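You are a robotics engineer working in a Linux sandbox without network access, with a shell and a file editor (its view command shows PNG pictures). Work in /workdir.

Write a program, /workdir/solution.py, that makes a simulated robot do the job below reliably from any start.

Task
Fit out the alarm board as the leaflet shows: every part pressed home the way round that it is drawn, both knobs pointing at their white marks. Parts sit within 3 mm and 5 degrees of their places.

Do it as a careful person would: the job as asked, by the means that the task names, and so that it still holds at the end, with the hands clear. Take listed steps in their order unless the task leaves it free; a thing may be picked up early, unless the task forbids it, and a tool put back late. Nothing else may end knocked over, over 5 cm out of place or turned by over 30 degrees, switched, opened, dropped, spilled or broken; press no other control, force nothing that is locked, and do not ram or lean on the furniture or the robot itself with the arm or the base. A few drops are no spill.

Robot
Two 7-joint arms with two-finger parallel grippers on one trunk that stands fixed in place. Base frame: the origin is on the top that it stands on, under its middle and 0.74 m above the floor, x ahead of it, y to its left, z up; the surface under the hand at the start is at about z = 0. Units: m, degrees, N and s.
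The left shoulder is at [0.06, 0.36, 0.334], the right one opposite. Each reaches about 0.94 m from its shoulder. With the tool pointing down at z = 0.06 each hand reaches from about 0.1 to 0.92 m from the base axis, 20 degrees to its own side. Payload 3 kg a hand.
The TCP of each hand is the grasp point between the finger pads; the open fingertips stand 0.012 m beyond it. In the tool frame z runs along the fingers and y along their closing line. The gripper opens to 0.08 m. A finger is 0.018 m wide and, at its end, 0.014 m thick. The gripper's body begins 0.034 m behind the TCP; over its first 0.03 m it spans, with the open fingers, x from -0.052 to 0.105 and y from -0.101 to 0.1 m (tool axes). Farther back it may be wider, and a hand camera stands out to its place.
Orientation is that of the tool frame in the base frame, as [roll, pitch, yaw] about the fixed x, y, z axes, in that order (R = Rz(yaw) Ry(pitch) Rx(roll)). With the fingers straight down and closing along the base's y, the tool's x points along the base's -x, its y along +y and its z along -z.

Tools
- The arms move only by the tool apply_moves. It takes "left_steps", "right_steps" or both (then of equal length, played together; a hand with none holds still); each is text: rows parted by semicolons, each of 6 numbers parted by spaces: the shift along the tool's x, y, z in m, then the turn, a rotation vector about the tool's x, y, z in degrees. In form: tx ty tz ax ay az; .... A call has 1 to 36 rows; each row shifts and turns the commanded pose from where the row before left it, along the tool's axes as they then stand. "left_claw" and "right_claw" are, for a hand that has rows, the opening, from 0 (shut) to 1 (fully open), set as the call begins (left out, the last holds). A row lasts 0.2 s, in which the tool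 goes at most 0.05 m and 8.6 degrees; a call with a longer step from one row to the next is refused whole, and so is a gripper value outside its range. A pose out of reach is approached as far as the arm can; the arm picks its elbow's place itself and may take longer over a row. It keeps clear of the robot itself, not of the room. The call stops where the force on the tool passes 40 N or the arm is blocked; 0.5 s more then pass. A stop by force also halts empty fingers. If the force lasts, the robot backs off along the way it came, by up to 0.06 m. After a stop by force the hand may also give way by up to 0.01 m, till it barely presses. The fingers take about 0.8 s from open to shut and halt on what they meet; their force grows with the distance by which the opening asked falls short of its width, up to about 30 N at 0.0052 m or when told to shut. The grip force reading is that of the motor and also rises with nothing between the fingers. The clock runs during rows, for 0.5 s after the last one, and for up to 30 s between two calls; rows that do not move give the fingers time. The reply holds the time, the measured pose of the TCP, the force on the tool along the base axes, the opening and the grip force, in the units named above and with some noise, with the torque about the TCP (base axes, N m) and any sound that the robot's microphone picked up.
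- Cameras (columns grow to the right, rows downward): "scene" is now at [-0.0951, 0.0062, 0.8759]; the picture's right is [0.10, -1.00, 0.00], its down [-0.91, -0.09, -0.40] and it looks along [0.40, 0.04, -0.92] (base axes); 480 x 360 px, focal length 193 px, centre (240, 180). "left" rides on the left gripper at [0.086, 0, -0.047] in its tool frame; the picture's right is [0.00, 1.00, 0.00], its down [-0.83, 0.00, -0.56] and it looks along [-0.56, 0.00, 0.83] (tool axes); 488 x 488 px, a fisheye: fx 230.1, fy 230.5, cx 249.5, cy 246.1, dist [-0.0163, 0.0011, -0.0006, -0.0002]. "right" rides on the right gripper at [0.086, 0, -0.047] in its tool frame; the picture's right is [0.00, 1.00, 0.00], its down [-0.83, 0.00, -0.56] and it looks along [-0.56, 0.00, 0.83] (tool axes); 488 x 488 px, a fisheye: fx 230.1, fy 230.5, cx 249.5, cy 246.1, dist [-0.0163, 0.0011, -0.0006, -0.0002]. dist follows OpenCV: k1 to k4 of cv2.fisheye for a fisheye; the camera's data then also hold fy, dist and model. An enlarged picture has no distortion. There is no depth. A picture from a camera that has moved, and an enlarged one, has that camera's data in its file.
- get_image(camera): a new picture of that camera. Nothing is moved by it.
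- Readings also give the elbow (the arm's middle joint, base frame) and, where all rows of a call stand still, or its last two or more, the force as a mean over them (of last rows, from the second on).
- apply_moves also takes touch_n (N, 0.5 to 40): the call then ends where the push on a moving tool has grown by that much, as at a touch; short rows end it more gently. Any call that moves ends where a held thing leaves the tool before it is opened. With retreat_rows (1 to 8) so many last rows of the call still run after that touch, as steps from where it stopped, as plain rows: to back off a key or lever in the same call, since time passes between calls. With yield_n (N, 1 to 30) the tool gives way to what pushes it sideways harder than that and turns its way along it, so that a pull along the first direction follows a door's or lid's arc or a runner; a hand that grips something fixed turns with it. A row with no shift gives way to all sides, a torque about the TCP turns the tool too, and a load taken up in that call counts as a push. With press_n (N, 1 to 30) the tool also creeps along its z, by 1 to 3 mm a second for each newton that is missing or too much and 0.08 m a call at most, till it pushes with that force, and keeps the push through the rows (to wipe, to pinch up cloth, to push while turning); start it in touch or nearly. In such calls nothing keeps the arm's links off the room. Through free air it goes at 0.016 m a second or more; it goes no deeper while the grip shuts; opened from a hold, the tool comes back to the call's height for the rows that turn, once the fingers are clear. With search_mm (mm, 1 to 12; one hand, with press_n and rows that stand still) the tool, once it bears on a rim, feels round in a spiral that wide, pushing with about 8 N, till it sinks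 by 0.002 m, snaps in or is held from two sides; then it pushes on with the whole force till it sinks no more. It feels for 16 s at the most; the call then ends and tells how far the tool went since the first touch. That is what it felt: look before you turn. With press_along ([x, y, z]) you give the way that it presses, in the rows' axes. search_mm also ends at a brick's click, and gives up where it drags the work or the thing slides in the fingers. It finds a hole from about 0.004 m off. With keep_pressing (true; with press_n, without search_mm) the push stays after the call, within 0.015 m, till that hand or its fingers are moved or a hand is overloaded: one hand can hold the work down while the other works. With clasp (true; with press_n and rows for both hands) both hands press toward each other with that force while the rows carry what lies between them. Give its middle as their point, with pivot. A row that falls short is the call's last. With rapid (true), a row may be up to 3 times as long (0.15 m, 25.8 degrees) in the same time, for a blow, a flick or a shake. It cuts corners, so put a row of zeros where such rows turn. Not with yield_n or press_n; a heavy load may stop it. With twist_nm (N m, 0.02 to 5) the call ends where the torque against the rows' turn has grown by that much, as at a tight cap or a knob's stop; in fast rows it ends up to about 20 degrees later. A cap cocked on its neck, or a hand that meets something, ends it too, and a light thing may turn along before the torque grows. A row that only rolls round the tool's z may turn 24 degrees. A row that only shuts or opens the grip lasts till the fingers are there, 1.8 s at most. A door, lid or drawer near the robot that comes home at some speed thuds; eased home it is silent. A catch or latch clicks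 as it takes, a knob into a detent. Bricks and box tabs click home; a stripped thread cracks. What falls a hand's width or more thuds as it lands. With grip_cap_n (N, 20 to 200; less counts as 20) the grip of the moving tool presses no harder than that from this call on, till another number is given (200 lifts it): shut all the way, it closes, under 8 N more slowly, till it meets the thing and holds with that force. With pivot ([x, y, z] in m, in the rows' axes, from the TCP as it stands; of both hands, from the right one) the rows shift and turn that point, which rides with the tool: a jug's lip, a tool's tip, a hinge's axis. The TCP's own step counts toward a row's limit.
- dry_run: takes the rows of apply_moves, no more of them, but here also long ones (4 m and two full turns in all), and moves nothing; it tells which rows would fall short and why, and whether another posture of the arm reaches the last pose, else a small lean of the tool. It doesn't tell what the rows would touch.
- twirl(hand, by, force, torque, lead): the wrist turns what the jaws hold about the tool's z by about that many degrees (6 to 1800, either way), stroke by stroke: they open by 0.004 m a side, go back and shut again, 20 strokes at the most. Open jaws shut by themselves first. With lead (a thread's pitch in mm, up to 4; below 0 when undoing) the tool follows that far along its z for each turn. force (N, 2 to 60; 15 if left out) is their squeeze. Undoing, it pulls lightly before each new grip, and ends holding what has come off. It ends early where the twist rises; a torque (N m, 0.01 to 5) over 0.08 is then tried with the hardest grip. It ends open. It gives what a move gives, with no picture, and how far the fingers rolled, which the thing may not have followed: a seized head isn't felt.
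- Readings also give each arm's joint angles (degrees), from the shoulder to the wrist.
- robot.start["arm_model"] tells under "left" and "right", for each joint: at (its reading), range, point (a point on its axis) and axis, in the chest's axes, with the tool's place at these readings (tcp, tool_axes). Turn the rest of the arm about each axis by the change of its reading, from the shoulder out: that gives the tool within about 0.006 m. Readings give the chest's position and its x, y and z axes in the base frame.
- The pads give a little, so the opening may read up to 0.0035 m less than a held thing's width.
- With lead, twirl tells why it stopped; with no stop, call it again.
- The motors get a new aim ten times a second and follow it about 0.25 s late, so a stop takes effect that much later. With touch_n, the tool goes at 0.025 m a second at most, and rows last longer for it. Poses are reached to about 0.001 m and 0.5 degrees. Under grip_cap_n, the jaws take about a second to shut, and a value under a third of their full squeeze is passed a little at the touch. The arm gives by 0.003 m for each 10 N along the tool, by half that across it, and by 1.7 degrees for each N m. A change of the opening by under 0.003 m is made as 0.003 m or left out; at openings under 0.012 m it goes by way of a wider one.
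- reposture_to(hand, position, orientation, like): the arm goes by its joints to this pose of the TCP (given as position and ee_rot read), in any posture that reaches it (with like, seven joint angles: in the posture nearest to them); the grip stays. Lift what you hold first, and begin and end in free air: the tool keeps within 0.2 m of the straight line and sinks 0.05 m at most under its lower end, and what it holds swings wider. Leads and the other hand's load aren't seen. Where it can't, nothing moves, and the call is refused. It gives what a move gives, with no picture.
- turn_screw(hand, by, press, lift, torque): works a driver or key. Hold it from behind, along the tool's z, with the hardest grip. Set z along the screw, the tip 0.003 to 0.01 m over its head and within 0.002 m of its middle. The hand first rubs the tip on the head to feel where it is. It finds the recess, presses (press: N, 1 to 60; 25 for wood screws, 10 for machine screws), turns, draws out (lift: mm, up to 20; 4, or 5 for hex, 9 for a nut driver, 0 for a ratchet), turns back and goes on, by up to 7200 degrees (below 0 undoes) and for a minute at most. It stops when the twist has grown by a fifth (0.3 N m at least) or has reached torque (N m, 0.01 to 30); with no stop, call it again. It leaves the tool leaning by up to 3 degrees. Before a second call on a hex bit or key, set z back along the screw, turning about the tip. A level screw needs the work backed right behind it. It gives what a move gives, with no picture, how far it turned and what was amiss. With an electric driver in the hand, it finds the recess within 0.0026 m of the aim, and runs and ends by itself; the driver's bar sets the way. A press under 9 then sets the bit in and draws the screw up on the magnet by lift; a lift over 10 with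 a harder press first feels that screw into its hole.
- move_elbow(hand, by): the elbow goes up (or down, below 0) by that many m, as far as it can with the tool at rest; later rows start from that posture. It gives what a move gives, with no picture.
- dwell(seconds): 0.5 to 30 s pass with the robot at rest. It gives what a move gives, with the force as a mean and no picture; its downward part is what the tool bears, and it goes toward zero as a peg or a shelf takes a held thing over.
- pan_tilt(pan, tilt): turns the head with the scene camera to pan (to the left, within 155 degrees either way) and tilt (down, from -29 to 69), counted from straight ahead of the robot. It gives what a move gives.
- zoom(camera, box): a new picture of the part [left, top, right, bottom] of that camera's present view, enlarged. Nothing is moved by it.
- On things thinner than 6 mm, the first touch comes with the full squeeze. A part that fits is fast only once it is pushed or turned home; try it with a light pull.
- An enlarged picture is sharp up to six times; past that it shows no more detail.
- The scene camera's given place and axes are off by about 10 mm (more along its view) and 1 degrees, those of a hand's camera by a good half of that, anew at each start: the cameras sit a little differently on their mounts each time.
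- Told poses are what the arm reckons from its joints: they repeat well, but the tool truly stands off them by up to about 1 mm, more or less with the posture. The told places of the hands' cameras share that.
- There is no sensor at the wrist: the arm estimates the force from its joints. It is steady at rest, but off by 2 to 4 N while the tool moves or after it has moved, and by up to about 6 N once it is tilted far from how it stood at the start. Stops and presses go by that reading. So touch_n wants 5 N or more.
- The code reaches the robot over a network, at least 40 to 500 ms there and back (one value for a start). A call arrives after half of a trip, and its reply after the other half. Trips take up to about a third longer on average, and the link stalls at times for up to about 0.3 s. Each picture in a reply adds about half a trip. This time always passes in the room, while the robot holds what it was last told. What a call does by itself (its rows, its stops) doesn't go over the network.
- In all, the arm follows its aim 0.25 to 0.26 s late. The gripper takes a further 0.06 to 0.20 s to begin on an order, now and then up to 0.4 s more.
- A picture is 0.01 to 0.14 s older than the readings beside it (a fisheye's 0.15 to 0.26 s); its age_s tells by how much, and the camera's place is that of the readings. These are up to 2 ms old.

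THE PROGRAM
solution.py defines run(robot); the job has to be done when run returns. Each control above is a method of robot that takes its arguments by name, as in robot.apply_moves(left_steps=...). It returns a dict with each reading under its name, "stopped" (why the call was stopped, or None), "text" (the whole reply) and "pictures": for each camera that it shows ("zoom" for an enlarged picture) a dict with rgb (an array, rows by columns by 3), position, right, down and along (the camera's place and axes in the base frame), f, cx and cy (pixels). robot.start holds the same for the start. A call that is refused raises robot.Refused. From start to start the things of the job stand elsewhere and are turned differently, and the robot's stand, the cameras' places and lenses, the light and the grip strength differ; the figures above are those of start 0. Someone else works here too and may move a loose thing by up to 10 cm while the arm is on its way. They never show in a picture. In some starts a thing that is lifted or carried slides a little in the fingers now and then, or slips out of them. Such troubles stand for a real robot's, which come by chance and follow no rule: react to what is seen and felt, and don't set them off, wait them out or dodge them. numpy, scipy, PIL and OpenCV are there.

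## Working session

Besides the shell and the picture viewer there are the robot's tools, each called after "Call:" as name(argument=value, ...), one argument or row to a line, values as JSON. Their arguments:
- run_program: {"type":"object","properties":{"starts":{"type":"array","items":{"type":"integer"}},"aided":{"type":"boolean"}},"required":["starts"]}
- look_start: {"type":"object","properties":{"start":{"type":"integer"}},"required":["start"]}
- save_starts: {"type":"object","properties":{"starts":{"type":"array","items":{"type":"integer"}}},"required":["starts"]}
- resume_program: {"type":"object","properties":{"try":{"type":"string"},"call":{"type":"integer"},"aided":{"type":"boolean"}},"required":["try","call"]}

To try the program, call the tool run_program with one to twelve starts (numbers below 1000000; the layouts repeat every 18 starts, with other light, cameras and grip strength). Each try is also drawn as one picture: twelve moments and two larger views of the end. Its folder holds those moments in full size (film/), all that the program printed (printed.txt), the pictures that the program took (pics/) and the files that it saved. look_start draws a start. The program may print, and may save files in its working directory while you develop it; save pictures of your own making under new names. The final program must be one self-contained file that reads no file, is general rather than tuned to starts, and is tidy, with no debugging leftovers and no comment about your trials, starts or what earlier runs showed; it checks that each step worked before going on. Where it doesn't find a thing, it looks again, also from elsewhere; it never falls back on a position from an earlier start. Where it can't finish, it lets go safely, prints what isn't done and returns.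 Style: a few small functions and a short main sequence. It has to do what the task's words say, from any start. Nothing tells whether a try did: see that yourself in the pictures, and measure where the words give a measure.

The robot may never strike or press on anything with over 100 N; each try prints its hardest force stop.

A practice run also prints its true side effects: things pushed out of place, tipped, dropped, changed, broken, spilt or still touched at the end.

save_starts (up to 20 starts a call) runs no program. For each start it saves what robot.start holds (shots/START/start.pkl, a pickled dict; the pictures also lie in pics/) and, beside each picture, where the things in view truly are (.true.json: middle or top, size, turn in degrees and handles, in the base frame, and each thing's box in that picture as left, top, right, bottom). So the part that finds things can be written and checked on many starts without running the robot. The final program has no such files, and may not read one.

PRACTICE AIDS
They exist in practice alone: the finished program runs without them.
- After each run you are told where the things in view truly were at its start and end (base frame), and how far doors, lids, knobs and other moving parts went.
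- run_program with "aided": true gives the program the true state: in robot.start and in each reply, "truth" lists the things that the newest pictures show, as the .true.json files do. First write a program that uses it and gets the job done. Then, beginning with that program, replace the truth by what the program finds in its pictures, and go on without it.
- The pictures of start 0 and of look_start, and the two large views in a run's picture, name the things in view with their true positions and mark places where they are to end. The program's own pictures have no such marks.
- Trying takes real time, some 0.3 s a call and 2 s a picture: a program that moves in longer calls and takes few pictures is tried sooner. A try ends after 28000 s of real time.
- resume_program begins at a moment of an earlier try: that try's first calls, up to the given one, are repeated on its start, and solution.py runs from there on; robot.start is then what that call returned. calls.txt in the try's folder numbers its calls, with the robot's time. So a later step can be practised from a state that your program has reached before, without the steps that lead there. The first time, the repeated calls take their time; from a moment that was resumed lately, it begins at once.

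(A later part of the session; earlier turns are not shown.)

View /workdir/runs/034_start321/film.png

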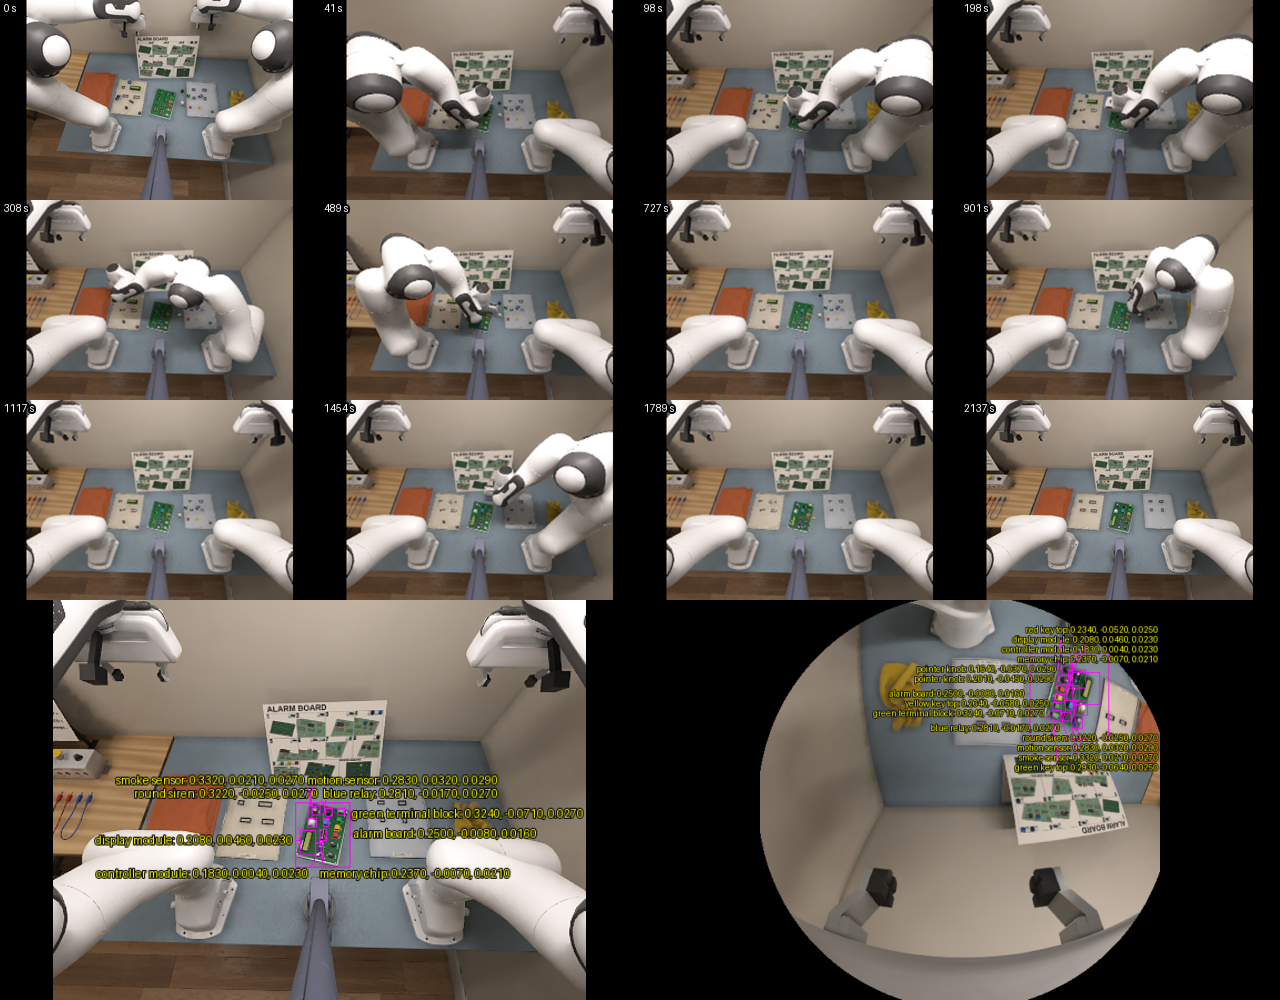

